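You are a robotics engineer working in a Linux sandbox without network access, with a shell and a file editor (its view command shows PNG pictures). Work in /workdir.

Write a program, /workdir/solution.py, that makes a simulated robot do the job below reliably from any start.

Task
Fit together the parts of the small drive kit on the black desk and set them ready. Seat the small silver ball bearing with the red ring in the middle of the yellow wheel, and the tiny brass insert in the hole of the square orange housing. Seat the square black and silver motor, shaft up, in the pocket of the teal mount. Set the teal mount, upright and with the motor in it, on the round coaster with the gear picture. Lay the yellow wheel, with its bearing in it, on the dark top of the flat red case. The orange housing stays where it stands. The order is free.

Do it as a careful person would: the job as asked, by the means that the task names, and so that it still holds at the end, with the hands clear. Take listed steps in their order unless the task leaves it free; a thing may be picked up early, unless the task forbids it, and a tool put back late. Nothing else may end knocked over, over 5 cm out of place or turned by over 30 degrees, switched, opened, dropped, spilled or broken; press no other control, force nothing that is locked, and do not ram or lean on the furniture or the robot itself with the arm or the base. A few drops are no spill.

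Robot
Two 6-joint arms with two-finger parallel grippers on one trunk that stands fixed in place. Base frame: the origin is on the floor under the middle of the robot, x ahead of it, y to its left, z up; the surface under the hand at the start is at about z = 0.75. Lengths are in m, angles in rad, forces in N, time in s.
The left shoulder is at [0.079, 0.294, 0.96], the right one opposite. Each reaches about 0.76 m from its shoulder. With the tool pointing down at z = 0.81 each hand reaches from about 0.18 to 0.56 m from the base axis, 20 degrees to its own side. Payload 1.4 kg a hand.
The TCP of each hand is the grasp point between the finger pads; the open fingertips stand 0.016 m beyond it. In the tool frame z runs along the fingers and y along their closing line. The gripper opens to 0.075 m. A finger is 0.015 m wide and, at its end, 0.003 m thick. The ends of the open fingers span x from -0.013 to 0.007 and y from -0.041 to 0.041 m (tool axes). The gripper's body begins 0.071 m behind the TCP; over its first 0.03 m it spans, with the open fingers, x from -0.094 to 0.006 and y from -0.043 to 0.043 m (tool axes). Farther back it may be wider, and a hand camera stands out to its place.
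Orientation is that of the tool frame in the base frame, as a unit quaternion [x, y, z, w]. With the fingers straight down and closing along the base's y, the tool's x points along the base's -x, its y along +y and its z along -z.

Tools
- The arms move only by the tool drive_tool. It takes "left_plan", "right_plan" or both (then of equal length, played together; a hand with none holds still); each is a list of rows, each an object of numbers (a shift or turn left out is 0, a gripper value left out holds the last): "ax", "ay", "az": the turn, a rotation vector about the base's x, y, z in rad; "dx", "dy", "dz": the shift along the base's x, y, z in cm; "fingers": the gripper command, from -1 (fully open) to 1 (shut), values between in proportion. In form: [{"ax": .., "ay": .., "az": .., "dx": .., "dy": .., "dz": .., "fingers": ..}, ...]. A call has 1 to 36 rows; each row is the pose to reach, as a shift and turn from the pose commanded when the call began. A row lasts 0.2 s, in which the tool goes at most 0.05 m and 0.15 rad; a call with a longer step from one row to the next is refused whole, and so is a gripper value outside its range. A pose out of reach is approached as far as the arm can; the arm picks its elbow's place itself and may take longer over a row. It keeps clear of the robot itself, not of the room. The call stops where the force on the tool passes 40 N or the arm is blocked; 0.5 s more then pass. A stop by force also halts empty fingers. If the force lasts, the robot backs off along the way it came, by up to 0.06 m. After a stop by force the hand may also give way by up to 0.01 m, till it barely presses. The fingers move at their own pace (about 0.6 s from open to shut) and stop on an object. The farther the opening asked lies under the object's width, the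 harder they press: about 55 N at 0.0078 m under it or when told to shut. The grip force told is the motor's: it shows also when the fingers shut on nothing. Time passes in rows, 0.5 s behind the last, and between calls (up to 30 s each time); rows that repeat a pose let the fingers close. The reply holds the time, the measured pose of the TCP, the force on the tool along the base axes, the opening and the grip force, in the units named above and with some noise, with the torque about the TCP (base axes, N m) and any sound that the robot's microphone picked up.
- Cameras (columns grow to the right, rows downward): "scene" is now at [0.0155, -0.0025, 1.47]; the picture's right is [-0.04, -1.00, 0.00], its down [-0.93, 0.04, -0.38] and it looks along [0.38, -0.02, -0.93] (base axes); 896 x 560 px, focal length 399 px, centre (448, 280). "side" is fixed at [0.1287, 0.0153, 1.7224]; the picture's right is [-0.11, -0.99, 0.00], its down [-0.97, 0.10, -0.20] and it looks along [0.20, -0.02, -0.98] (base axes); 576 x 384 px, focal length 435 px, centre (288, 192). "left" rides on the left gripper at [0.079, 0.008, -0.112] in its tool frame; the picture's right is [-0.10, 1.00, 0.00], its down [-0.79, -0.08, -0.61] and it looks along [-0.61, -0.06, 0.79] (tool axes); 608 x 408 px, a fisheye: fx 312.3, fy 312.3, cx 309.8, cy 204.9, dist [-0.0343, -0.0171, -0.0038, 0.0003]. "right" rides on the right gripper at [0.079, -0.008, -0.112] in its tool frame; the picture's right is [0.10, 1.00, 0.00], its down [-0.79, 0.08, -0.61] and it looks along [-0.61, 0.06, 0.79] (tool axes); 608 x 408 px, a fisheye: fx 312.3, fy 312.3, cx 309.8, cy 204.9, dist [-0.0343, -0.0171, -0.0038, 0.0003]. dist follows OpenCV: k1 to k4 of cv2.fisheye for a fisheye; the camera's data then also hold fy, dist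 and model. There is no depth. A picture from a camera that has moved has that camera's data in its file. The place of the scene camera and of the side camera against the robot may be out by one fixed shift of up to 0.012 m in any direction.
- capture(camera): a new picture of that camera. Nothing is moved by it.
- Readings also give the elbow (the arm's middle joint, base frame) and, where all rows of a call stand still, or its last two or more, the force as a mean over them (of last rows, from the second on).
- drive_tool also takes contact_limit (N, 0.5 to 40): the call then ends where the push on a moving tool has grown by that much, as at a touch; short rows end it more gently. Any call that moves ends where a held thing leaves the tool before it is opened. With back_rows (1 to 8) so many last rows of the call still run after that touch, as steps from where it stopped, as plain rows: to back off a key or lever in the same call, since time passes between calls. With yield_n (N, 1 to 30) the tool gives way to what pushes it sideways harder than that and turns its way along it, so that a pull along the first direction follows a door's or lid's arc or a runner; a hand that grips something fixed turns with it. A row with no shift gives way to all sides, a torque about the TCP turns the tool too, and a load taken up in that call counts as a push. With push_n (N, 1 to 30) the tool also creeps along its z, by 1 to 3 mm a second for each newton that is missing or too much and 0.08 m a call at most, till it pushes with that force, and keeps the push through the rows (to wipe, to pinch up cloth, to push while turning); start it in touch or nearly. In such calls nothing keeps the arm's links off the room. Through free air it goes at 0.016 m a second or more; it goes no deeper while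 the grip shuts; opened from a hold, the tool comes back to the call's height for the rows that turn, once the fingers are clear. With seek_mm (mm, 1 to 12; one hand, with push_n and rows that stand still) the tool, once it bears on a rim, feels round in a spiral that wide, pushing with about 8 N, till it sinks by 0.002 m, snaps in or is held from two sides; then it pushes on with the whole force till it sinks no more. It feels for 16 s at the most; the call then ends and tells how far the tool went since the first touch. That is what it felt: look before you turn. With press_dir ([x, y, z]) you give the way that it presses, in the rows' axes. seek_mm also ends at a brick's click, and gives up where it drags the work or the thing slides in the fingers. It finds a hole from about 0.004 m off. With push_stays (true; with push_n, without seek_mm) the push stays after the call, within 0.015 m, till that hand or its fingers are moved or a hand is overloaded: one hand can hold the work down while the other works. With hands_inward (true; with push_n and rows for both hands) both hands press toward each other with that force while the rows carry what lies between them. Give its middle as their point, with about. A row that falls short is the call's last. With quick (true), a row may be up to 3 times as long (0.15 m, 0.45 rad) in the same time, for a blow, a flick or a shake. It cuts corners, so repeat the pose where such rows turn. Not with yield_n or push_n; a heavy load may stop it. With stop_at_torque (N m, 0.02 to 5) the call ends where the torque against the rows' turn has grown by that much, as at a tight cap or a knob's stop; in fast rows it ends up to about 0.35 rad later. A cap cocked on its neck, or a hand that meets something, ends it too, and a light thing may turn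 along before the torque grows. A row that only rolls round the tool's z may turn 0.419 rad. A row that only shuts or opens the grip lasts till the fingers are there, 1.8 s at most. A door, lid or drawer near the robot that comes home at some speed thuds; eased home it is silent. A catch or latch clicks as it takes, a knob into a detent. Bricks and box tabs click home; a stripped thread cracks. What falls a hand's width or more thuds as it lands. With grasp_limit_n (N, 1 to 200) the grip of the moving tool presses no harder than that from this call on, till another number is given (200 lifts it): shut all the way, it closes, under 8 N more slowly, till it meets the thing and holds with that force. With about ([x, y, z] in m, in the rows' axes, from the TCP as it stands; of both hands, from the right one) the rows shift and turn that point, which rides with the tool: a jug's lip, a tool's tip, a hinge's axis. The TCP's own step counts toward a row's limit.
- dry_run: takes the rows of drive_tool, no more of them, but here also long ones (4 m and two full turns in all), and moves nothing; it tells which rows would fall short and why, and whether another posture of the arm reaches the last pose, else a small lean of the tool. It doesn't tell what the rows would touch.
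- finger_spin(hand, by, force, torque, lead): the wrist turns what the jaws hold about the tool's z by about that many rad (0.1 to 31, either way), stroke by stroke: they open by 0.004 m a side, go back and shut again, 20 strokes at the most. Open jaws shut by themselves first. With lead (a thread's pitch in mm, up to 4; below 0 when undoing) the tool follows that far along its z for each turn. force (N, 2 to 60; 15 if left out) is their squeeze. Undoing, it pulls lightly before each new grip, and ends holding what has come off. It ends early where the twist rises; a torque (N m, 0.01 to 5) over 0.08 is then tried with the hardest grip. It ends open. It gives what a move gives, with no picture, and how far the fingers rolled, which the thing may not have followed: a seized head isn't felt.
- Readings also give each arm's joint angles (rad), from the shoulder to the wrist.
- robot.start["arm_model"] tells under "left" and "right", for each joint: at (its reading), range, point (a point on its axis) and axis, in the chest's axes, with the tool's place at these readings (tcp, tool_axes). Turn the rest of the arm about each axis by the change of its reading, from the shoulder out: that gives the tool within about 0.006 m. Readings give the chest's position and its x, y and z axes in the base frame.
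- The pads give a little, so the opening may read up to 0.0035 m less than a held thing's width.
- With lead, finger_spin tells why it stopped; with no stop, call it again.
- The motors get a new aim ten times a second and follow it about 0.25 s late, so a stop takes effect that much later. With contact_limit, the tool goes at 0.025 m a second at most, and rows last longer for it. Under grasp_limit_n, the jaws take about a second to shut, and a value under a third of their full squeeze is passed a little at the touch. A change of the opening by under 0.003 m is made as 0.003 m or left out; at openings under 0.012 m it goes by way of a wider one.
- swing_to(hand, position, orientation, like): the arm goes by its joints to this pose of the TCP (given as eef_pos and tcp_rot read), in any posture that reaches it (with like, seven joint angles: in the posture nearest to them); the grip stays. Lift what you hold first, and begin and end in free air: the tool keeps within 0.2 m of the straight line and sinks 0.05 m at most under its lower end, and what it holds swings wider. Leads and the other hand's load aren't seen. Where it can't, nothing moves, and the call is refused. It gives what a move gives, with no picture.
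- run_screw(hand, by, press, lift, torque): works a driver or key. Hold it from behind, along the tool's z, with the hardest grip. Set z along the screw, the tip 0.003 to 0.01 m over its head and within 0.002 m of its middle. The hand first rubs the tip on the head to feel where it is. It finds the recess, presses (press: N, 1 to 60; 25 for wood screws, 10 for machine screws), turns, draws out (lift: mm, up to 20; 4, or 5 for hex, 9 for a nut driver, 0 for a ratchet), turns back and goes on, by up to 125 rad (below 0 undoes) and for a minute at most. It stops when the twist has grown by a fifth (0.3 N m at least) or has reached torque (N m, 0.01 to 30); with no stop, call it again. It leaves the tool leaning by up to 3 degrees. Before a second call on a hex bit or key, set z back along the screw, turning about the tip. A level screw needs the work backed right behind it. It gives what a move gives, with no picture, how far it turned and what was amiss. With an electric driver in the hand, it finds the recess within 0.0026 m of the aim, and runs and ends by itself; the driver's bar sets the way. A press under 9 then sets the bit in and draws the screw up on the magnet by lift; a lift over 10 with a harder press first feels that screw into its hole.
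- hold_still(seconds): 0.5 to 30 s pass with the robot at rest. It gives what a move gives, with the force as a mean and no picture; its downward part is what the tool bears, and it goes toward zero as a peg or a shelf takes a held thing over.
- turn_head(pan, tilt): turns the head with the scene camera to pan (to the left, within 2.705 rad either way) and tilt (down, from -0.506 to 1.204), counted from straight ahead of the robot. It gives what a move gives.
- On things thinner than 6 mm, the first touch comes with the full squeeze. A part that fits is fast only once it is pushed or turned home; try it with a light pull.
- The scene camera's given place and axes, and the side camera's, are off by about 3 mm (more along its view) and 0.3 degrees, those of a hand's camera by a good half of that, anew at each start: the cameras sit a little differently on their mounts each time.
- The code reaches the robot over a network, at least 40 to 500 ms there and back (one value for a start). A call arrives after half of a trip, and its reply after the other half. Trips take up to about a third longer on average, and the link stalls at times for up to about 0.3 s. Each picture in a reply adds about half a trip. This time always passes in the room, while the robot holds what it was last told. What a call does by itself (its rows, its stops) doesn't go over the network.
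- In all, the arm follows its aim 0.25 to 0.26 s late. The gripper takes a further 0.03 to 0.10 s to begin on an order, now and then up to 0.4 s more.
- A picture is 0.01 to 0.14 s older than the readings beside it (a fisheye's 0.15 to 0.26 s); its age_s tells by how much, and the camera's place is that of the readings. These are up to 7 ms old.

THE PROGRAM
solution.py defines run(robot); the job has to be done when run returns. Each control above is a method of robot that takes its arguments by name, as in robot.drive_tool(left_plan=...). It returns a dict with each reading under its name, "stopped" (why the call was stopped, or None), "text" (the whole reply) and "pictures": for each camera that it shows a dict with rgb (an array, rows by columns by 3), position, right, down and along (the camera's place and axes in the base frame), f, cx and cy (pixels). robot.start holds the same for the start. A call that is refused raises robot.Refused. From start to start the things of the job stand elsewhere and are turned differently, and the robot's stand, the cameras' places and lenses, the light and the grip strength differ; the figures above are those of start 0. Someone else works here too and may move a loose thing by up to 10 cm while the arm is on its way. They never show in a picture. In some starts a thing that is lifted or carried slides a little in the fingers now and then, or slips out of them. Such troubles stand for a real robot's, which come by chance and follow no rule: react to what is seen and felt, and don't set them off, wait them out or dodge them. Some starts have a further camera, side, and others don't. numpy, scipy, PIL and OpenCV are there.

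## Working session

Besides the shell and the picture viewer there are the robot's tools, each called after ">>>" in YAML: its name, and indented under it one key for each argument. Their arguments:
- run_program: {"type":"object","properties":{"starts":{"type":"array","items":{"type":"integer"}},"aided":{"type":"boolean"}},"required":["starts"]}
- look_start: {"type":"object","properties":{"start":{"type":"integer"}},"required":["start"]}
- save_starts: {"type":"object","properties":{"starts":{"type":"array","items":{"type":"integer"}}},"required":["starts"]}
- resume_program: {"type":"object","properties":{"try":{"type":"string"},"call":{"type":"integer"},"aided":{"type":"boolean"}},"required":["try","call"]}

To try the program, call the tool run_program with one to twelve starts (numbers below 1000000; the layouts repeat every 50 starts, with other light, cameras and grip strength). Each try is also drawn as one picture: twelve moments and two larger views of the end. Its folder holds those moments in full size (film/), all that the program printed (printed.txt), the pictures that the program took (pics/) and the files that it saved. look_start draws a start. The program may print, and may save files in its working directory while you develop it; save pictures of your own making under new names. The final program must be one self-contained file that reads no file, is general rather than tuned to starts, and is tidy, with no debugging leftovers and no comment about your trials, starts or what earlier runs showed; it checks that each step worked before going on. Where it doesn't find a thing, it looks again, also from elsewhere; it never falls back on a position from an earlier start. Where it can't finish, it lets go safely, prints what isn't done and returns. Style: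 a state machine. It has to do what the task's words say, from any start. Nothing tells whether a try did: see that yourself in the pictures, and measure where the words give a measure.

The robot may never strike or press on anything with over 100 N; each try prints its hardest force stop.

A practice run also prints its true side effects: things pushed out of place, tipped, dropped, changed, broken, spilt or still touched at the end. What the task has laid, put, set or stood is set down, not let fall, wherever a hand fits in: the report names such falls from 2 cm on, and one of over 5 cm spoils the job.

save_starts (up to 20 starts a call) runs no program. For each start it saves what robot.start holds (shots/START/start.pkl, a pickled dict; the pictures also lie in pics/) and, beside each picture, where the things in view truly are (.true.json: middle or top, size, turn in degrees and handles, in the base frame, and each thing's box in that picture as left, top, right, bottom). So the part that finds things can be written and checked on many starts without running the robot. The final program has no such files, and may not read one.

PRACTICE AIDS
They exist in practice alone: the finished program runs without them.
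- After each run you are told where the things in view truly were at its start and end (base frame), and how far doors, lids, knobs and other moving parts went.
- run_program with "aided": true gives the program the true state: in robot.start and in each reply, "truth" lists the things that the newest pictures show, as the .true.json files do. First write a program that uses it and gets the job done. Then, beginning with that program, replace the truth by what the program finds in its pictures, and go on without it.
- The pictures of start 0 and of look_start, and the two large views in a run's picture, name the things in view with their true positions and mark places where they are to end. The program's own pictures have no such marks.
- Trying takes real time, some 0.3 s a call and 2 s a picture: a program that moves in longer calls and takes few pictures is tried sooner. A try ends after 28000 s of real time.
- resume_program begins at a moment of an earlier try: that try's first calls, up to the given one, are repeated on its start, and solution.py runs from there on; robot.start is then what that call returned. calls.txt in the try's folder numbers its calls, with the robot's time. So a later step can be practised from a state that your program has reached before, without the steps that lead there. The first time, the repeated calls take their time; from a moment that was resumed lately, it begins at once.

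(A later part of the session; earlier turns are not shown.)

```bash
        return self.step is not None and self.world.parent[self.step.part] in SIDES

    def gripping(self):
        return -4.5 * MM < self.arm.opening - GRIPS[self.step.part].width < 2 * MM

    def hand(self):
        return self.world.pose(self.arm.side)

    def hold(self):
        return self.world.relative(self.arm.side, self.step.part)

    def in_target(self):
        """The part's foot against the middle of the place that it goes to."""
        return (self.world.pose(self.step.part) - self.planner.target(self.step))[:3, 3]

    # Seeing.

    def look(self, camera=None, picture=None):
        """Takes in a picture; tells for each thing in plain view whether it is where it was."""
        camera = camera or self.arm.side
        self.view = View(camera, picture or self.robot.capture(camera=camera)["pictures"][camera])
        if camera in SIDES and len(self.world.family(camera)) == 1:
            self.arms[camera].find_fingers(self.view)
        for name in self.world.family(None)[1:]:
            if self.world.parent[name] is None:
                self.world.loosen(name, (0.1 * MM, 0.1 * MM, 0, 0, 0, 0.002))
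        return self.world.observe(self.view)

    def find(self, name, levels):
        """Searches the last picture for a thing, on levels given by their centre and reach."""
        score, pose = max((self.world.search(self.view, name, *level, self.wrong[name]) for level in levels), key=lambda found: found[0])
        if score > 0.45:
            self.world.put(name, pose, self.FOUND)
        return score > 0.45

    def find_near(self, name):
        """Searches the last picture round the place where a thing was."""
        found = self.find(name, [(np.r_[self.world.pose(name)[:2, 3], DESK], 0.13)])
        return found and self.world.observe(self.view).get(name)

    def scan(self, camera):
        """Takes a picture and searches it for whatever is missing or no longer in its place."""
        sight = self.look(camera)
        moved = [name for name, there in sight.items() if not there and self.world.parent[name] not in (*SIDES, HOSTS.get(name, LOST))]
        found = [self.find(name, [(self.WORK_CENTRE, self.WORK_REACH)]) for name in SHAPES if name in moved + self.missing()]
        if any(found):
            self.world.observe(self.view)

    def viewpoints(self):
        """Brings one camera after another to bear on the desk."""
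        if "side" in self.cameras:
            yield "side"
        for pan, tilt in ((0.4, 1.1), (-0.4, 1.1), (0.0, self.HEAD_TILT)):
            self.robot.turn_head(pan=pan, tilt=tilt)
            yield "scene"
        for side, sign in zip(SIDES, (1, -1)):
            for x, y, tilt in ((0.3, 0.2, 0), (0.43, 0.2, 0.35), (0.43, 0.04, 0.35), (0.3, 0.04, 0)):
                self.travel(self.arms[side], frame(tool_axes(0, tilt), (x, sign * y, DESK + 0.13)), OPEN)
                yield side
            self.park()

    # Moving.

    def travel(self, arm, goal, opening=None):
        """A free move above all the things, straight in the joints."""
        target = self.world.joints(arm.side, goal)[0]
        count = 3 + math.ceil(np.abs(target - arm.q).max() / 0.09)
        share = (1 - np.cos(np.arange(1, count + 1) / count * math.pi)) / 2
        self.parked.discard(arm.side)
        arm.follow(arm.q + share[:, None] * (target - arm.q), opening)

    def glide(self, *corners, pace=15 * MM):
        """A move along straight lines that starts and ends gently."""
        corners = [self.hand(), *corners]
        lengths = [np.linalg.norm((b - a)[:3, 3]) + 0.15 * np.linalg.norm(turn_between(a, b)) for a, b in zip(corners, corners[1:])]
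        poses = np.vstack([between(a, b, 1 + int(length / (0.5 * MM))) for a, b, length in zip(corners, corners[1:], lengths)])
        count = 2 + math.ceil(sum(lengths) / pace)
        share = (1 - np.cos(np.arange(1, count + 1) / count * math.pi)) / 2
        self.arm.follow(self.world.joints(self.arm.side, poses[np.rint(share * (len(poses) - 1)).astype(int)], self.arm.q)[0])

    def error(self, goal):
        """The way from the fingertips, or the held part's foot, to their place at a goal."""
        point = np.linalg.inv(self.hold())[:3, 3] if self.held() else TIP
        return mapped(goal, point)[0] - mapped(self.hand(), point)[0]

    def steer(self, goal, play, slack):
        """Comes to a goal from above, to within play sideways and slack in height."""
        goal = self.world.hand(self.arm.side, self.world.joints(self.arm.side, goal, self.arm.q)[0])
        glides, before = 0, np.zeros(3)
        for _ in range(10):
            error, angle = self.error(goal), np.linalg.norm(turn_between(self.hand(), goal))
            aside = np.hypot(*error[:2])
            if glides < 2 and (np.linalg.norm(error) > 12 * MM or angle > 0.04 or error[2] > 1.5 * slack):
                self.glide(shifted(goal, max(0, 5 * MM - 1.5 * slack) * UP))
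                glides += 1
            elif aside < play and error[2] > -slack:
                return
            else:
                stuck = np.abs(error - before) < 0.3 * np.abs(before)
                shift = np.r_[error[:2] * max(1, 0.8 * MM / aside) * (aside > play / 2), min(0, error[2])]
                self.arm.nudge(shift + stuck * np.clip(0.7 * shift, -1.5 * MM, 1.5 * MM))
                before = error

    def rise(self, height):
        """Goes straight up until the fingertips are that high over the desk."""
        hand = self.hand()
        lack = DESK + height - mapped(hand, TIP)[0, 2]
        if lack > 2 * MM:
            self.glide(shifted(hand, lack * UP))

    def park(self):
        for side in SIDES:
            if side not in self.parked:
                self.arm = self.arms[side]
                self.rise(self.HOVER)
                self.travel(self.arm, frame(tool_axes(0, 0), self.PARK[side]), OPEN)
                self.parked.add(side)

    def over_part(self, height):
        """The tool pose that grips the part, raised by height."""
        part, heading = self.world.pose(self.step.part), self.plan.heading
        if SHAPES[self.step.part].period:
            heading += wrapped(yaw_of(part) - heading, math.pi / 2)
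        return self.planner.grasp(self.arm.side, part[:3, 3] + height * UP, heading, self.plan.tilt, GRIPS[self.step.part].tips)

    def over_host(self, height):
        """The tool pose that holds the part upright with its foot that high in the host."""
        target, yaw = self.planner.target(self.step), self.yaw
        if keyed(self.step):
            yaw += wrapped(yaw_of(target) - yaw, math.pi / 2)
        return upright(target[:3, 3] + height * UP, yaw) @ self.hold()

    def on_part(self, height):
        """The tool pose whose lowest fingertip edge is that high over the middle of the part's top."""
        axes, part = tool_axes(yaw_of(self.hand()), self.plan.tilt), self.step.part
        edge = TIP + self.arm.finger_shift + [TIP_HALF * np.clip(self.plan.tilt / 0.15, -1, 1), 0, 0]
        return frame(axes, self.world.pose(part)[:3, 3] + (SHAPES[part].top + height) * UP - axes @ edge)

    # States.

    def begin(self):
        """Finds the things, and learns from the first pictures where the hands truly are."""
        for side in SIDES:
            self.look(side, self.robot.start["pictures"][side])
        self.robot.turn_head(pan=0.0, tilt=self.HEAD_TILT)
        return self.survey

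    def survey(self):
        """With the hands out of the way, finds whatever is new or has been moved."""
        self.park()
        self.scan("scene")
        return self.look_around if self.missing() else self.choose

    def look_around(self):
        """Searches from other viewpoints; at last it doubts the places that it has ruled out."""
        for camera in self.viewpoints():
            self.scan(camera)
            if not self.missing():
                break
        self.park()
        self.robot.turn_head(pan=0.0, tilt=self.HEAD_TILT)
        doubted = [name for name in self.missing() if self.wrong[name]]
        for name in doubted:
            self.wrong[name].clear()
        return self.survey if doubted else self.choose

    def choose(self):
        """Takes the first step whose turn has come; a thing that no hand can serve is shifted first."""
        known, undone = self.world.known(), self.undone()
        if not known or self.stops > self.STOPS:
            return self.report
        if self.planner.back == math.inf:
            self.planner.back = max(self.world.pose(name)[0, 3] for name in known) + 0.045
        due = [step for step in undone if step.part in known and step.host in known and self.tries[step.part] < self.TRIES
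               and all(other.host != step.part for other in undone)]
        detours = (self.planner.to_desk(name, self.MIDDLE) for step in due for name in step[:2]
                   if name in GRIPS and name not in self.shifted)
        for step in itertools.chain(due, detours):
            self.step, self.plan = step, self.planner.plan(step)
            if self.plan:
                self.tries[step.part] += 1
                if step.host is None:
                    self.shifted.add(step.part)
                return self.approach
        return self.report

    def approach(self):
        """Comes down on the part, picture by picture."""
        if self.plan.side != self.arm.side:
            self.park()
        self.arm, part = self.arms[self.plan.side], self.step.part
        self.travel(self.arm, self.over_part(self.HOVER - GRIPS[part].tips), OPEN)
        if not self.look().get(part):
            return self.miss
        self.arm.grip(approach_opening(part))
        top = SHAPES[part].top - GRIPS[part].tips
        for height, play in ((top + 30 * MM, 4 * MM), (top + 7 * MM, 2 * MM)):
            self.steer(self.over_part(height), play, 3 * MM)
            if not self.look().get(part):
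                return self.miss
        for _ in range(3):
            self.steer(self.over_part(0), 1.2 * MM, 0.7 * MM)
            self.look()
            if np.linalg.norm(self.error(self.over_part(0)) * [1, 1, 1.5]) < 2 * MM:
                break
        return self.grasp

    def miss(self):
        """The part is not where it was seen: searches round that place from above."""
        part = self.step.part
        place = self.world.pose(part)[:3, 3]
        self.rise(self.HOVER)
        self.arm.grip(OPEN)
        if self.look().get(part) or self.find_near(part):
            self.scan("scene")
            return self.choose
        self.wrong[part].append(place)
        self.world.parent[part] = LOST
        return self.survey

    def grasp(self):
        """Shuts the fingers, which centre the part, and notes how it sits in them."""
        part, arm = self.step.part, self.arm
        arm.grip(0)
        if not self.gripping():
            arm.grip(approach_opening(part))
            return self.miss
        self.world.attach(part, arm.side)
        self.world.local[part][1, 3] = arm.finger_shift[1]
        self.world.loosen(part, (0.5 * MM, 1 * MM, 0.2 * MM, 0.02, 0.01, 0.03))
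        self.checked.discard(part)
        self.lowerings = 0
        self.look()
        arm.load = sum(GRIPS[name].weight for name in self.world.family(part))
        self.glide(shifted(self.hand(), 14 * MM * UP), pace=6 * MM)
        return self.carry

    def carry(self):
        """Takes the part on a low way to just over its place."""
        step = self.step
        self.look()
        self.scan("scene")
        cost, self.yaw = self.planner.placing(self.arm.side, step, self.hold())
        route = cost < math.inf and self.planner.route(self.arm.side, step.part, self.over_host(step.mouth + 14 * MM))
        if not route:
            return self.put_down
        self.steer(route[0], 6 * MM, 2 * MM)
        self.glide(*route[1:])
        return self.align

    def align(self):
        """Brings the part's foot right over the mouth, picture by picture."""
        step = self.step
        for gap in (8, 4, 2, 2, 2, 2):
            sight = self.look()
            if step.host and not sight.get(step.host):
                return self.miss_host
            offset = self.in_target()
            if np.hypot(*offset[:2]) < step.play and offset[2] < step.mouth + 2 * MM + 2 * step.play:
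                break
            self.steer(self.over_host(step.mouth + gap * MM), step.play * max(0.9, gap / 3), max(1, gap / 4) * MM)
        return self.lower

    def miss_host(self):
        """The host is not where it was seen: searches for it with the part in hand."""
        host, place = self.step.host, self.world.pose(self.step.host)[:3, 3]
        self.lowerings += 1
        if not self.find_near(host):
            self.scan("scene")
        if self.lowerings < self.LOWERINGS and np.linalg.norm(self.world.pose(host)[:3, 3] - place) > 1 * MM:
            return self.carry
        return self.put_down

    def lower(self):
        """Lets the part down till it bears lightly; if it stays on the rim, feels round or tries again."""
        step, arm = self.step, self.arm
        height = self.planner.release_height(arm.side, step, self.hold())
        enough = height + np.clip((step.mouth - height) / 2, 1.5 * MM, 3 * MM)
        arm.nudge((height - self.in_target()[2] - 6 * MM) * UP)
        for remedy in (lambda: arm.nudge(-5 * MM * UP - 2 * self.in_target() * (1 - UP)), lambda: arm.wiggle(4 * MM), None):
            self.look()
            if self.in_target()[2] < enough:
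                return self.release
            if remedy:
                remedy()
        self.lowerings += 1
        if step.host is None:
            return self.release
        self.glide(self.over_host(step.mouth + 14 * MM))
        return self.align if self.lowerings < self.LOWERINGS else self.put_down

    def put_down(self):
        """Turns to a spot on the desk, when the part can't be put in place as it is held."""
        part = self.step.part
        if self.step.host is None:
            self.step = self.step._replace(spot=(*self.world.pose(part)[:2, 3], DESK))
            self.yaw = yaw_of(self.world.pose(part))
            return self.align
        self.step = self.planner.to_desk(part, self.world.pose(part)[:3, 3])
        return self.carry

    def release(self):
        """Lets go and draws the fingers up past the part's top."""
        step, arm = self.step, self.arm
        if keyed(step):
            arm.press(10)
        arm.grip(release_opening(step.part))
        arm.load = 0.0
        self.world.attach(step.part, step.host)
        self.world.loosen(step.part, (1 * MM, 1 * MM, 1 * MM, 0.03, 0.03, 0.03))
        self.glide(shifted(self.hand(), 20 * MM * UP), pace=8 * MM)
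        self.presses = 0
        return self.check

    def check(self):
        """Sees whether the part is home, is to be pressed further or has gone astray."""
        step, fit = self.step, self.step.seat < self.step.mouth
        local = self.world.relative(step.part, step.host)
        if fit:
            self.world.put(step.part, upright((0, 0, step.seat + 1 * MM), yaw_of(local)),
                           (0.35 * MM, 0.35 * MM, 3 * MM, 0.04, 0.04, 0.05), step.host)
            if step.host in GRIPS:
                self.world.loosen(step.host, (1 * MM, 1 * MM, 0, 0, 0, 0.03))
        else:
            self.world.put(step.part, upright((*local[:2, 3], step.spot[2] + step.seat), yaw_of(local)),
                           (2 * MM, 2 * MM, 0.5 * MM, 0.02, 0.02, 0.05), step.host)
        seen, offset = self.look().get(step.part), self.in_target()
        home = seen and offset[2] < step.seat + 1.3 * MM and np.hypot(*offset[:2]) < 8 * MM
        if step.part in PUSH_FITS and fit and self.presses < len(self.PRESS_FORCES) and not (home and self.presses):
            return self.press
        if home:
            self.checked.add(step.part)
            return self.survey
        return self.stray

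    def press(self):
        """Presses the part home with the fingertips."""
        step, arm = self.step, self.arm
        self.rise(step.mouth + SHAPES[step.part].top + 6 * MM)
        arm.grip(PUSH_FITS[step.part])
        self.steer(self.on_part(3 * MM), 1 * MM, 1.5 * MM)
        self.look()
        self.steer(self.on_part(1.5 * MM), 1 * MM, 1.5 * MM)
        arm.nudge((self.error(self.on_part(0))[2] - 4 * MM) * UP)
        arm.press(self.PRESS_FORCES[self.presses])
        self.presses += 1
        self.glide(shifted(self.hand(), 16 * MM * UP), pace=8 * MM)
        arm.grip(release_opening(step.part) + 10 * MM)
        return self.check

    def stray(self):
        """The part has left the fingers out of its place: searches the desk and the tops near by."""
        part = self.step.part
        place = self.world.pose(part)[:3, 3]
        self.world.parent[part], self.arm.load = LOST, 0.0
        self.rise(max(self.HOVER - 20 * MM, place[2] - DESK + SHAPES[part].top + 15 * MM))
        self.arm.grip(OPEN)
        self.look()
        tops = [(self.world.pose(name)[:3, 3] + SHAPES[name].top * UP, SHAPES[name].radius) for name in self.world.known()
                if SHAPES[name].radius > SHAPES[part].radius]
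        if self.find(part, [(np.r_[place[:2], DESK], 0.1)] + [top for top in tops if np.linalg.norm(top[0] - place) < 0.12]):
            self.world.loosen(part, (0, 0, 2 * MM, 0, 0, 0))
            self.world.observe(self.view)
        return self.survey

    def recover(self):
        """After a move that ended early: sees if the part is still held and draws back."""
        if self.held():
            self.arm.grip(0)
            if not self.gripping():
                return self.stray
        self.glide(shifted(self.hand(), 20 * MM * UP))
        if not self.held():
            return self.survey
        return self.put_down if self.stops > self.STOPS else self.carry

    def report(self):
        undone = self.undone()
        for step in undone:
            print(f"Not done: the {step.part} is not {'in' if step.seat < step.mouth else 'on'} the {step.host}.")
        if not undone:
            print("The kit is fitted together and set ready.")
        return None


def run(robot):
    Job(robot).run()
E
sed -i 's/^import math$/import itertools\nimport math/' src/a_geometry.py; python build.py dev; python -m pyflakes prog.py 2>&1 | head; python -c "import prog"
```

```text
python3.13: No module named pyflakes
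```

```bash
cd /workdir && wc -l src/*.py && cat src/a_geometry.py src/b_things.py
```

```text
  126 src/a_geometry.py
  136 src/b_things.py
  175 src/c_view.py
  147 src/d_arm.py
  259 src/e_world.py
  133 src/f_plan.py
  431 src/g_job.py
 1407 total
"""Fits the drive kit together and sets it ready.

The head camera finds the things. A Kalman filter matches edge models of them to every
picture and so learns where they are, where the hands truly are and how a part sits in the
fingers. A state machine (class Job) takes each part to its place and checks every step.
"""
import itertools
import math
from collections import namedtuple

import cv2
import numpy as np
from scipy.ndimage import gaussian_filter1d
from scipy.spatial import ConvexHull
from scipy.spatial.transform import Rotation

MM = 0.001
DESK = 0.75
UP = np.array([0.0, 0.0, 1.0])
SIDES = ("left", "right")


# ------------------------------------------------------------------------------ geometry

def skew(v):
    return np.array([[0, -v[2], v[1]], [v[2], 0, -v[0]], [-v[1], v[0], 0]])


def turn(vector):
    return Rotation.from_rotvec(vector).as_matrix()


def turn_between(a, b):
    """The rotation vector that takes pose a to pose b, in base axes."""
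    return Rotation.from_matrix(b[..., :3, :3] @ np.swapaxes(a[..., :3, :3], -1, -2)).as_rotvec()


def frame(rotation, place):
    """4x4 poses from rotations and places."""
    rotation, place = np.asarray(rotation), np.asarray(place)
    pose = np.zeros(np.broadcast(rotation[..., 0, 0], place[..., 0]).shape + (4, 4))
    pose[..., :3, :3], pose[..., :3, 3], pose[..., 3, 3] = rotation, place, 1
    return pose


def upright(place, yaw=0.0):
    return frame(turn(np.multiply.outer(yaw, UP)), place)


def shifted(pose, shift):
    return frame(pose[..., :3, :3], pose[..., :3, 3] + shift)


def mapped(pose, points):
    return points @ np.swapaxes(pose[..., :3, :3], -1, -2) + pose[..., None, :3, 3]


def yaw_of(pose):
    """The turn about the vertical of a thing, or the heading of a hand."""
    return math.atan2(-pose[0, 1], pose[1, 1])


def wrapped(angle, period=2 * math.pi):
    return (angle + period / 2) % period - period / 2


def tool_axes(heading, tilt):
    """Fingers down, their tips swung forward by tilt about the level closing line."""
    return turn(np.multiply.outer(heading, UP)) @ turn([0, -tilt, 0]) @ np.diag([-1.0, 1.0, -1.0])


def between(a, b, count):
    """Poses on the straight way from a to b, with b as the last."""
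    share = np.arange(1, count + 1)[:, None] / count
    return frame(turn(share * turn_between(a, b)) @ a[:3, :3], a[:3, 3] + share * (b - a)[:3, 3])


def circle(radius, count=32, centre=(0, 0)):
    """An outline as points (mm) and outward normals."""
    angles = (np.arange(count) + 0.5) * 2 * math.pi / count
    normals = np.c_[np.cos(angles), np.sin(angles)]
    return normals * radius + centre, normals


def rectangle(half_x, half_y, count=8, corner=3):
    points, normals = [], []
    for out, half, nx, ny in ((half_x, half_y, 1, 0), (half_y, half_x, 0, 1),
                              (half_x, half_y, -1, 0), (half_y, half_x, 0, -1)):
        along = np.linspace(corner - half, half - corner, count)
        points.append(np.c_[nx * out - ny * along, ny * out + nx * along])
        normals.append(np.tile([float(nx), float(ny)], (count, 1)))
    return np.vstack(points), np.vstack(normals)


def joined(outlines):
    return tuple(np.vstack(column) for column in zip(*outlines))


def raised(outline, height):
    return np.c_[outline[0], np.full(len(outline[0]), height)] * MM


class Solid:
    """The convex hull of some corners."""

    def __init__(self, corners):
        self.corners = corners
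        planes = np.unique(ConvexHull(corners).equations.round(7), axis=0)
        self.normals, self.offsets = planes[:, :3].T, -planes[:, 3]

    def distance(self, pose, points):
        return ((points - pose[:3, 3]) @ pose[:3, :3] @ self.normals - self.offsets).max(-1)

    def entry(self, pose, eye, points, margin):
        """Where rays from the eye (0) through the points (1) enter it; inf if they miss."""
        origin = (eye - pose[:3, 3]) @ pose[:3, :3]
        rate = (points - eye) @ pose[:3, :3] @ self.normals
        share = (self.offsets + margin - origin @ self.normals) / np.where(np.abs(rate) < 1e-12, 1e-12, rate)
        first, last = np.where(rate < 0, share, 0).max(1), np.where(rate >= 0, share, 9).min(1)
        return np.where(first < last, first, np.inf)


def prism(outline, bottom, top):
    return Solid(np.vstack([raised(outline, bottom), raised(outline, top)]))


# ---------------------------------------------------------------------------- the things

CHANNELS = {"yellow": (0.5, 0.5, -1), "orange": (1, 0, -1), "teal": (-1, 0.5, 0.5),
            "red": (1, -0.5, -0.5), "grey": (0.33, 0.34, 0.33), "warm": (0.7, 0.3, 0), "rust": (1, -1, 0)}
FAR, ALL, NEAR = -1, 0, 1

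# An edge is a level outline (mm). Its inside is brighter (sign 1) or darker (-1) in its
# channel. It shows on the side far from the camera, on the near side or all round. It counts
# "always", from "close" by, while the thing is "empty", or while it is "apart" from its host
# or "at" it, since bare metal mirrors what is round it.
Edge = namedtuple("Edge", "outline height channel sign side when", defaults=("always",))


class Shape:
    """A thing's model: convex solids, edges, its symmetry and a patch of known colour."""

    def __init__(self, solids, edges, patch, colour, period=0.0):
        self.solids = [prism(*body) for body in solids]
        self.base = raised(solids[0][0], 0)
        self.radius = np.hypot(*self.base[:, :2].T).max()
        self.top = patch[1] * MM
        self.patch = raised(*patch)
        self.colour = np.array(colour) / np.linalg.norm(colour)
        self.period = period
        self.edges = edges
        self.points = np.vstack([raised(edge.outline, edge.height) for edge in edges])
        self.normals = np.pad(np.vstack([edge.outline[1] for edge in edges]), ((0, 0), (0, 1)))
        self.group = np.repeat(np.arange(len(edges)), [len(edge.outline[0]) for edge in edges])
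        self.channel, self.sign, self.side, self.when = (
            np.array(column)[self.group] for column in list(zip(*edges))[2:])


def box(half_x, half_y):
    return rectangle(half_x, half_y, 7, 0)


SCREW_HOLES = joined([circle(1.15, 6, (x, y)) for x in (-15.5, 15.5) for y in (-15.5, 15.5)])

SHAPES = {
    "coaster": Shape(
        [(circle(50, 16), 0, 8)],
        [Edge(circle(49.9, 40), 8.2, "grey", 1, FAR), Edge(circle(44.4, 40), 7.8, "grey", -1, ALL)],
        (circle(47, 16), 8), (1, 0.97, 1)),
    "mount": Shape(
        [(box(45, 28), 0, 4), (box(28, 28), 4, 25)],
        [Edge(rectangle(27.85, 27.85), 24.7, "teal", 1, FAR),
         Edge(rectangle(44.8, 27.8, 12), 3.0, "teal", 1, FAR),
         Edge(rectangle(44.9, 28, 12), 1.6, "teal", 1, NEAR),
         Edge(rectangle(22.9, 22.9), 24.3, "teal", -1, ALL, "empty")],
        (rectangle(25.5, 25.5, 4), 25), (0.2, 1, 1), math.pi),
    "wheel": Shape(
        [(circle(22, 16), 0, 16)],
        [Edge(circle(22.1), 15.9, "yellow", 1, FAR), Edge(circle(21.7), 0, "yellow", 1, NEAR),
         Edge(circle(11.85, 24), 16, "warm", -1, ALL, "empty")],
        (circle(17, 12), 16), (1, 0.92, 0.17)),
    "housing": Shape(
        [(box(25, 25), 0, 20), (circle(11, 16), 20, 23.5)],
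        [Edge(rectangle(25.27, 25.27), 20, "orange", 1, FAR),
         Edge(rectangle(25.06, 25.06), -0.2, "orange", 1, NEAR),
         Edge(circle(5.68, 20), 23.4, "warm", -1, ALL, "empty")],
        (rectangle(18, 18, 4), 20), (1, 0.5, 0.17), math.pi / 2),
    "case": Shape(
        [(box(62, 35), 0, 20)],
        [Edge(rectangle(62.9, 35.4, 8, 15), 16.3, "red", 1, FAR),
         Edge(rectangle(62.5, 34.9, 8, 15), 2.5, "red", 1, NEAR),
         Edge(rectangle(52.6, 26, 8, 12), 20.8, "red", -1, ALL)],
        (rectangle(57, 30, 4, 15), 19), (1, 0.25, 0.25), math.pi),
    "motor": Shape(
        [(box(21, 21), 0, 34.4), (box(17, 17), 34.4, 38), (circle(2.5, 8), 38, 60)],
        [Edge(rectangle(21.1, 21.1, 10, 5), 34.7, "grey", 1, ALL),
         Edge(SCREW_HOLES, 38.7, "grey", -1, ALL, "close")],
        (circle(14, 12), 38), (1, 1, 1), math.pi / 2),
    "bearing": Shape(
        [(circle(11, 16), 0, 7)],
        [Edge(circle(8.6, 24), 6.8, "red", 1, ALL), Edge(circle(5.65, 16), 6.8, "red", -1, ALL, "close"),
         Edge(circle(11.1, 24), 6.9, "grey", 1, ALL, "apart"), Edge(circle(3.55, 12), 6.9, "grey", -1, ALL, "apart"),
         Edge(circle(10.9, 24), 6.9, "yellow", -1, ALL, "at")],
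        (circle(7.1, 12), 7), (1, 0.5, 0.5)),
    "insert": Shape(
        [(circle(4.4, 16), 0, 9)],
        [Edge(circle(4.6, 20), 8.7, "orange", 1, ALL, "apart"), Edge(circle(4.4, 28), 8.9, "rust", -1, ALL, "at")],
        (circle(3, 8), 9), (1, 0.75, 0.35)),
}

# How a part is gripped: its width, the height of the fingertips over its foot, its weight (N).
Grip = namedtuple("Grip", "width tips weight")
GRIPS = {"insert": Grip(9 * MM, 4 * MM, 0.0), "bearing": Grip(22 * MM, 3.2 * MM, 0.1),
         "motor": Grip(42 * MM, 23 * MM, 2.5), "wheel": Grip(44 * MM, 4 * MM, 0.3),
         "mount": Grip(56 * MM, 9 * MM, 0.4)}

# Where a part goes: the heights of the host's mouth and seat and how far off it may come down.
# A step without a host takes the part to a spot on the desk.
Step = namedtuple("Step", "part host mouth seat play spot", defaults=((0, 0, 0),))
STEPS = (Step("insert", "housing", 23.5 * MM, 15.5 * MM, 0.6 * MM),
         Step("bearing", "wheel", 16 * MM, 9.5 * MM, 0.5 * MM),
         Step("motor", "mount", 25 * MM, 5 * MM, 0.8 * MM),
         Step("wheel", "case", 20.5 * MM, 20.5 * MM, 2 * MM),
         Step("mount", "coaster", 8 * MM, 8 * MM, 2 * MM))
HOSTS = {step.part: step.host for step in STEPS if step.seat < step.mouth}

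# The push fits, with the opening of the fingers whose tips press them home.
PUSH_FITS = {"insert": 0.0, "bearing": 12 * MM}


# ------------------------------------------------------------------------------ the hand

OPEN = 75 * MM
TIP = np.array([1.5, 0, 16]) * MM
TIP_HALF = 5.5 * MM

# One finger in the tool frame (mm), y counted from its pad.
FINGER_OUTLINE = MM * np.array([
    (-7.4, 0, 12.2), (-11.4, 0, 8.2), (-16.2, 0, 2.2), (-21.7, 0, -5.8), (-27, 0, -13.8),
    (-31.9, 0, -21.8), (-37, 0, -29.8), (-43.6, 0, -37.8), (7.4, 1.4, 12.2), (7.4, 2.7, 8.2),
    (7.4, 3.8, 2.2), (7.4, 5.2, -5.8), (7.4, 6.8, -13.8), (7.4, 10, -21.8), (7.4, 13.3, -29.8),
    (7.4, 16.6, -37.8), (7.4, 20, -45.8), (3.4, 0, 14.5), (-0.6, 0, 14.8)])
FINGER_SKIN = MM * np.array([
    (x, y, z) for z, back, thick in ((16, -4, 3), (8, -11, 4), (0, -18, 5), (-10, -25, 6), (-22, -32, 10),
                                     (-34, -41, 15), (-46, -50, 20), (-60, -60, 22))
    for x in np.linspace(back, 7.4, 2 + (7 - back) // 12) for y in (0, thick)])
FINGER_SOLIDS = [Solid(FINGER_SKIN * [1, sign, 1]) for sign in (1, -1)]
PALM_SOLID = Solid(MM * np.array([(x, y, z) for x in (-94, 8) for y in (-50, 50) for z in (-62, -140)]))

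# Balls (x, y, z, radius) that cover the gripper's body, the wrist and the camera on its stalk.
HAND_BALLS = MM * np.array(
    [(x, y, -86, 16) for x in (-80, -56, -32, -8) for y in (-36, -12, 12, 36)]
    + [(-44, 0, -130, 48), (-44, 0, -186, 48), (85, 0, -120, 28), (55, 0, -120, 14), (28, 0, -120, 14)])
CUBE = np.array([(x, y, z) for x in (-1, 1) for y in (-1, 1) for z in (-1, 1)])
HAND_SOLID = Solid((HAND_BALLS[:, None, :3] + HAND_BALLS[:, None, 3:] * CUBE).reshape(-1, 3))


def both_fingers(points, opening):
    one = points + [0, opening / 2, 0]
    return np.vstack([one, one * [1, -1, 1]])
```

```bash
cd /workdir && cat src/c_view.py src/d_arm.py
```

```text
# ------------------------------------------------------------------------------ pictures

Outline = namedtuple("Outline", "index points pixels normals share")


class View:
    """One picture with its lens. pose is the best guess of the camera's true pose."""

    BORDER = 130

    def __init__(self, camera, picture):
        self.camera = camera
        self.rgb = picture["rgb"].astype(np.float32)
        self.size = np.array(self.rgb.shape[1::-1])
        axes = Rotation.from_matrix(np.array([picture[key] for key in ("right", "down", "along")]).T)
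        self.told = self.pose = frame(axes.as_matrix(), picture["position"])
        self.focal = np.array([picture["f"], picture.get("fy", picture["f"])])
        self.centre = np.array([picture["cx"], picture["cy"]]) - 0.5
        self.fisheye = np.r_[1, picture["dist"]][::-1] if picture.get("model") == "fisheye" else None
        self.blocks = []
        self.cache = {}

    @property
    def eye(self):
        return self.pose[:3, 3]

    def image(self, points):
        """Pixels of points given in the camera's frame."""
        if self.fisheye is None:
            return points[..., :2] / np.maximum(points[..., 2:], 1e-3) * self.focal + self.centre
        off = np.hypot(points[..., 0], points[..., 1]) + 1e-12
        angle = np.minimum(np.arctan2(off, points[..., 2]), 1.35)
        bent = angle * np.polyval(self.fisheye, angle ** 2)
        return points[..., :2] * (bent / off)[..., None] * self.focal + self.centre

    def project(self, points):
        return self.image((points - self.eye) @ self.pose[:3, :3])

    def inside(self, pixels):
        ok = ((pixels > 3) & (pixels < self.size - 4)).all(-1)
        return ok if self.fisheye is None else ok & (np.linalg.norm(pixels - self.centre, axis=-1) < 292)

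    def jacobian(self, points):
        """Pixels per metre that the points move: (points, 2, 3)."""
        return np.moveaxis(self.project(points + 1e-5 * np.eye(3)[:, None]) - self.project(points), 0, 2) / 1e-5

    def scale(self, point):
        return self.focal[0] / np.linalg.norm(point - self.eye)

    @staticmethod
    def sample(image, pixels, mode=cv2.INTER_LINEAR):
        pixels = pixels.astype(np.float32)
        return cv2.remap(image, pixels[..., 0], pixels[..., 1], mode, borderMode=cv2.BORDER_REPLICATE)

    def channel(self, name):
        if name not in self.cache:
            self.cache[name] = self.rgb @ np.float32(CHANNELS[name])
        return self.cache[name]

    def directions(self, name, blur):
        """The channel's gradient, squashed to about unit length on a clear edge."""
        if (name, blur) not in self.cache:
            smooth = cv2.GaussianBlur(self.channel(name), (0, 0), blur)
            slope = np.dstack([cv2.Sobel(smooth, -1, 1, 0), cv2.Sobel(smooth, -1, 0, 1)]) / 8
            slope /= np.linalg.norm(slope, axis=2, keepdims=True) + 2.7 / blur
            self.cache[name, blur] = np.pad(slope, ((self.BORDER,) * 2, (self.BORDER,) * 2, (0, 0)))
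        return self.cache[name, blur]

    def outline(self, shape, pose, others, conditions):
        """The edge points of a thing at this pose that the picture should show."""
        points, normals = mapped(pose, shape.points), shape.normals @ pose[:3, :3].T
        sight = self.eye - points
        sight /= np.linalg.norm(sight, axis=1, keepdims=True)
        rim = shape.side != ALL
        ok = ~rim | ((normals * sight).sum(1) * shape.side > 0.03 * (shape.side == NEAR))
        conditions = ["always", *conditions] + ["close"] * int(self.scale(pose[:3, 3]) > 1 / MM)
        ok &= np.isin(shape.when, conditions) & (sight @ pose[:3, 2] > 0.2)
        beside = points + 2 * MM * np.where(rim[:, None], normals, sight)
        for solid in shape.solids:
            hit = solid.entry(pose, self.eye, beside, -0.3 * MM)
            ok &= np.where(rim, np.isinf(hit), hit > 1)
        unhidden = max(1, ok.sum())
        pixels = self.project(points)
        ok &= self.inside(pixels)
        for solid, where in list(others) + self.blocks:
            if ok.any():
                ok[ok] = solid.entry(where, self.eye, points[ok], 0.7 * MM) > 1
        points, normals, pixels = points[ok], normals[ok], pixels[ok]
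        along = self.project(points + np.cross(pose[:3, 2], normals) * 1e-4) - pixels
        across = along[:, ::-1] * [-1, 1] / (np.linalg.norm(along, axis=1, keepdims=True) + 1e-12)
        across *= np.sign(((self.project(points + normals * 1e-4) - pixels) * across).sum(1))[:, None]
        return Outline(np.flatnonzero(ok), points, pixels, across, ok.sum() / unhidden)

    def slide(self, shape, outline, reach, blur=0.9):
        """The best score (0 to 1) of the outline when slid by up to reach pixels, and that shift."""
        reach = int(min(reach, self.BORDER))
        score = np.zeros((2 * reach + 1, 2 * reach + 1), np.float32)
        corners = np.rint(outline.pixels).astype(int) + self.BORDER - reach
        wanted = (-outline.normals * shape.sign[outline.index, None]).astype(np.float32)
        for (u, v), direction, name in zip(corners, wanted, shape.channel[outline.index]):
            score += self.directions(name, blur)[v:v + 2 * reach + 1, u:u + 2 * reach + 1] @ direction
        _, best, _, place = cv2.minMaxLoc(score)
        return best / len(wanted), np.array(place) - reach

    def edges(self, shape, outline, reach):
        """How far along its normal each point's edge lies (pixels), and how strong it is."""
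        steps = np.arange(-reach - 2.5, reach + 2.51, 0.25)
        lines = outline.pixels[:, None] + outline.normals[:, None] * steps[:, None]
        along = outline.normals[:, None, ::-1] * [-1, 1]
        profile = np.zeros(lines.shape[:2], np.float32)
        channels = shape.channel[outline.index]
        for name in set(channels):
            own = channels == name
            for aside in (-0.7, 0, 0.7):
                profile[own] += self.sample(self.channel(name), lines[own] + aside * along[own], cv2.INTER_CUBIC) / 3
        fall = -4 * gaussian_filter1d(profile, 2.6, order=1, mode="nearest") * shape.sign[outline.index, None]
        middle, steps = fall[:, 1:-1], steps[1:-1]
        peak = (middle > fall[:, :-2]) & (middle >= fall[:, 2:]) & (np.abs(steps) <= reach) & (middle > 2.5)
        merit = peak * np.sqrt(np.abs(middle)) / (1 + (steps / (0.6 * reach)) ** 2)
        best, found = merit.argmax(1), merit.max(1) > 0
        before, top, after = (fall[np.arange(len(best)), best + k] for k in range(3))
        offset = steps[best] + 0.125 * (before - after) / np.minimum(before - 2 * top + after, -1e-6)
        return offset * found, top * found

    def tint(self, shape, pose):
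        """How well the colour of the thing's patch agrees with the picture (0 to 1)."""
        colours = self.sample(self.rgb, self.project(mapped(pose, shape.patch))[None])[0] + 1
        angles = np.arccos(np.minimum(colours @ shape.colour / np.linalg.norm(colours, axis=1), 1))
        return 1 / (1 + (np.quantile(angles, 0.4) / 0.3) ** 4)

    def uncovered(self, others):
        """A mask of the picture without the hand and the other things."""
        mask = self.inside(np.dstack(np.meshgrid(*map(np.arange, self.size)))).astype(np.uint8)
        for solid, where in others + self.blocks:
            pixels = self.project(mapped(where, solid.corners))
            if self.inside(pixels).any():
                cv2.fillConvexPoly(mask, cv2.convexHull(np.rint(pixels).astype(np.int32)), 0)
        return cv2.erode(mask, np.ones((5, 5)))

    def blobs(self, shape, centre, reach, others):
        """Places on the level of centre, within reach, where a spot of the thing's size stands out.

        Each comes with a merit (0 to 1) that is high where bare surface lies all round it.
        """
        pitch = min(2 * MM, shape.radius / 4)
        steps = np.arange(-reach, reach, pitch)
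        grid = np.stack(np.meshgrid(centre[0] + steps, centre[1] + steps, centre[2]), -1)[:, :, 0]
        pixels, mask = self.project(grid + UP * shape.top), self.uncovered(others)
        shown = self.sample(mask, pixels, cv2.INTER_NEAREST) > 0
        if not shown.any():
            return []
        surface = np.median(self.sample(self.rgb, pixels)[shown], axis=0) + 1
        above = self.sample(self.channel(shape.edges[0].channel), pixels)
        above[~shown] = np.median(above[shown])
        width = 0.6 * shape.radius / pitch
        spot = cv2.GaussianBlur(above, (0, 0), width) - cv2.GaussianBlur(above, (0, 0), 2 * width)
        peaks = (spot == cv2.dilate(spot, np.ones((7, 7)))) & (spot > 1) & shown
        if not peaks.any():
            return []
        places, ring = grid[peaks], raised(circle(shape.radius / MM + 5, 24), 0)
        beyond = (places - self.eye) @ ring.T > 0
        around = self.project(places[:, None] + ring + beyond[..., None] * UP * shape.top)
        colours, free = self.sample(self.rgb, around), self.sample(mask, around, cv2.INTER_NEAREST)
        gain = colours.sum(-1) / surface.sum()
        plain = (gain < 1.7) & (np.linalg.norm(colours - gain[..., None] * surface, axis=-1) < 16)
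        bare = (plain * free).sum(1) / np.maximum(free.sum(1), 6)
        merit = bare ** (3 if shape.radius < 15 * MM else 0.4)
        return [(places[k], merit[k]) for k in np.argsort(-spot[peaks] * bare ** 3)]

    def contrast(self):
        smooth = cv2.GaussianBlur(np.log(self.rgb + 10), (0, 0), 0.8)
        slope = np.sqrt((cv2.Sobel(smooth, -1, 1, 0) ** 2 + cv2.Sobel(smooth, -1, 0, 1) ** 2).mean(2))
        return slope / (slope + 0.5)


# ------------------------------------------------------------------------------ the arms

class Stopped(Exception):
    """A move ended early."""


class Arm:
    """Kinematics and motion of one arm. Joint values are those that the motors read."""

    JOINTS = [0, 1, 3, 4, 5, 6]
    STIFFNESS = np.array([80, 80, 80, 15, 10, 10.0])
    FRICTION = np.array([3, 11, 5.5, 4, 4.5, 5]) * 1e-3
    STRAIGHT_ELBOW = 0.3

    def __init__(self, robot, side):
        self.robot, self.side = robot, side
        model, chest = robot.start["arm_model"][side], np.array(robot.start["chest position"])
        self.q = self.rest = np.array(model["at"])[self.JOINTS]
        self.low, self.high = np.array(model["range"])[self.JOINTS].T + [[0.01], [-0.01]]
        self.low[2] = max(self.low[2], self.STRAIGHT_ELBOW)
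        self.pivots = np.array(model["point"])[self.JOINTS] + chest
        self.axes = np.array(model["axis"])[self.JOINTS]
        self.axes /= np.linalg.norm(self.axes, axis=1, keepdims=True)
        self.twists = [np.block([[skew(axis), np.cross(pivot, axis)[:, None]], [np.zeros((1, 4))]])
                       for axis, pivot in zip(self.axes, self.pivots)]
        self.home = frame(Rotation.from_matrix(np.array(model["tool_axes"]).T).as_matrix(), model["tcp"] + chest)
        self.aim = self.home
        self.load = 0.0
        self.opening = robot.start[side + "_gripper_width"]
        self.mount = np.linalg.inv(self.home) @ View(side, robot.start["pictures"][side]).told
        self.finger_shift = np.zeros(3)
        self.finger_views = []

    def forward(self, q):
        """Tool poses, Jacobians and joint places for one or many postures."""
        pose = np.broadcast_to(np.eye(4), q.shape[:-1] + (4, 4))
        pivots, axes = [], []
        for k, twist in enumerate(self.twists):
            pivots.append(pose[..., :3, :3] @ self.pivots[k] + pose[..., :3, 3])
            axes.append(pose[..., :3, :3] @ self.axes[k])
            angle = (q[..., k] - self.rest[k])[..., None, None]
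            pose = pose @ (np.eye(4) + np.sin(angle) * twist + (1 - np.cos(angle)) * (twist @ twist))
        pose, pivots, axes = pose @ self.home, np.stack(pivots, -2), np.stack(axes, -2)
        jacobian = np.concatenate([np.cross(axes, pose[..., None, :3, 3] - pivots), axes], -1)
        return pose, np.swapaxes(jacobian, -1, -2), pivots

    def inverse(self, goals, offset=0.0, start=None):
        """The joint values whose sum with offset comes nearest to the goals, and the misses."""
        q = np.broadcast_to(self.rest if start is None else start, goals.shape[:-2] + (6,))
        weight = np.array([1, 1, 1, 0.15, 0.15, 0.15])
        for _ in range(40):
            pose, jacobian, _ = self.forward(q + offset)
            error = np.concatenate([(goals - pose)[..., :3, 3], turn_between(pose, goals)], -1) * weight
            miss = np.linalg.norm(error, axis=-1)
            jacobian = jacobian * weight[:, None]
            pull = np.einsum("...ij,...i->...j", jacobian, error)
            free = ~(((q <= self.low) & (pull < 0)) | ((q >= self.high) & (pull > 0)))
            jacobian = jacobian * free[..., None, :]
            normal = np.swapaxes(jacobian, -1, -2) @ jacobian + np.eye(6) * (1e-6 + 0.05 * miss ** 2)[..., None, None]
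            step = np.linalg.solve(normal, (pull * free)[..., None])[..., 0]
            longest = np.abs(step).max(-1, keepdims=True)
            if longest.max() < 1e-6:
                break
            q = np.clip(q + step * 0.4 / np.maximum(longest, 0.4), self.low, self.high)
        return q, miss

    def read(self, reply):
        """Takes the joint values from a reply, sharpened by the finer reading of the TCP."""
        q = np.array(reply[self.side + "_joint angles"])[self.JOINTS]
        pose, jacobian, _ = self.forward(q)
        self.q = q + np.linalg.pinv(jacobian[:3]) @ (reply[self.side + "_eef_pos"] - pose[:3, 3])
        self.opening = reply[self.side + "_gripper_width"]

    def sag(self, q, force):
        """How far the joints give under a downward force at the fingertips."""
        pose, jacobian, _ = self.forward(q)
        rise = jacobian[2] + np.cross(jacobian[3:].T, pose[:3, :3] @ TIP)[:, 2]
        return -force * rise / self.STIFFNESS

    def send(self, aims, opening=None):
        """Drives through commanded poses, in as many rows as the limits of a row need."""
        poses = [self.aim]
        for aim in aims:
            length = max(np.linalg.norm((aim - poses[-1])[:3, 3]) / 0.045,
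                         np.linalg.norm(turn_between(poses[-1], aim)) / 0.13)
            poses.extend(between(poses[-1], aim, max(1, math.ceil(length))))
        grip = {} if opening is None else {"fingers": float(np.clip(1 - 2 * opening / OPEN, -1, 1))}
        for first in range(1, len(poses), 36):
            rows = [dict(zip(("dx", "dy", "dz", "ax", "ay", "az"),
                             np.r_[100 * (pose - self.aim)[:3, 3], turn_between(self.aim, pose)].tolist()), **grip)
                    for pose in poses[first:first + 36]]
            reply = self.robot.drive_tool(**{self.side + "_plan": rows})
            self.read(reply)
            if reply["stopped"]:
                self.aim = self.forward(self.q)[0]
                raise Stopped(reply["stopped"])
            self.aim = poses[first + len(rows) - 1]

    def follow(self, path, opening=None):
        """Moves through postures in free air, each joint commanded ahead by its friction and sag."""
        lead = self.inverse(self.aim, start=self.q)[0] - self.q + self.sag(self.q, self.load)
        lead, last, commands = np.clip(lead, -self.FRICTION, self.FRICTION), self.q, []
        for q in path:
            moving = np.abs(q - last) > 1.5e-3
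            lead, last = np.where(moving, np.sign(q - last) * self.FRICTION, lead), np.where(moving, q, last)
            commands.append(q + lead - self.sag(q, self.load))
        self.send(self.forward(np.clip(commands + commands[-1:], self.low, self.high))[0], opening)
        believed = self.inverse(self.aim, start=self.q)[0] + 0.4 * (self.q - path[-1])
        self.aim = self.forward(believed)[0]

    def nudge(self, shift):
        """Shifts the command without turning it, which the joints follow most finely."""
        count = 2 + int(np.linalg.norm(shift) / (4 * MM))
        goal = shifted(self.aim, shift)
        self.send([*between(self.aim, goal, count), goal])

    def wiggle(self, radius):
        """Feels round in a widening spiral and comes back to its middle."""
        share = np.arange(1, 25) / 24
        spiral = np.c_[np.cos(6 * math.pi * share), np.sin(6 * math.pi * share), 0 * share]
        self.send([*shifted(self.aim, radius * np.sqrt(share)[:, None] * spiral), self.aim, self.aim])

    def press(self, force):
        """Lets the fingertips bear straight down with a force that grows, stays and eases."""
        aim, command = self.aim, self.inverse(self.aim, start=self.q)[0]
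        shares = np.r_[np.arange(1, 11) / 10, [1] * 6, 0.7, 0.4, 0.2]
        commands = np.clip(command + shares[:, None] * self.sag(self.q, force), self.low, self.high)
        self.send([*self.forward(commands)[0], aim])

    def grip(self, opening):
        self.send([self.aim] * 2, opening)

    def find_fingers(self, view):
        """Measures where the wide open fingers truly are against the camera, from their outline."""
        if len(self.finger_views) >= 6 or self.opening < OPEN - 5 * MM:
            return
        self.finger_views.append((view.contrast(), both_fingers(FINGER_OUTLINE, self.opening)))
        to_camera, shift = np.linalg.inv(self.mount), np.zeros(3)
        for pitch, count in ((1 * MM, 8), (0.4 * MM, 3), (0.1 * MM, 4)):
            steps = np.arange(-count, count + 1) * pitch
            trials = shift + np.stack(np.meshgrid(steps, steps, steps), -1).reshape(-1, 3)
            score = sum(view.sample(contrast, view.image(mapped(to_camera, outline + trials[:, None]))).sum(1)
                        for contrast, outline in self.finger_views)
            shift = trials[score.argmax()]
        self.finger_shift = shift
```

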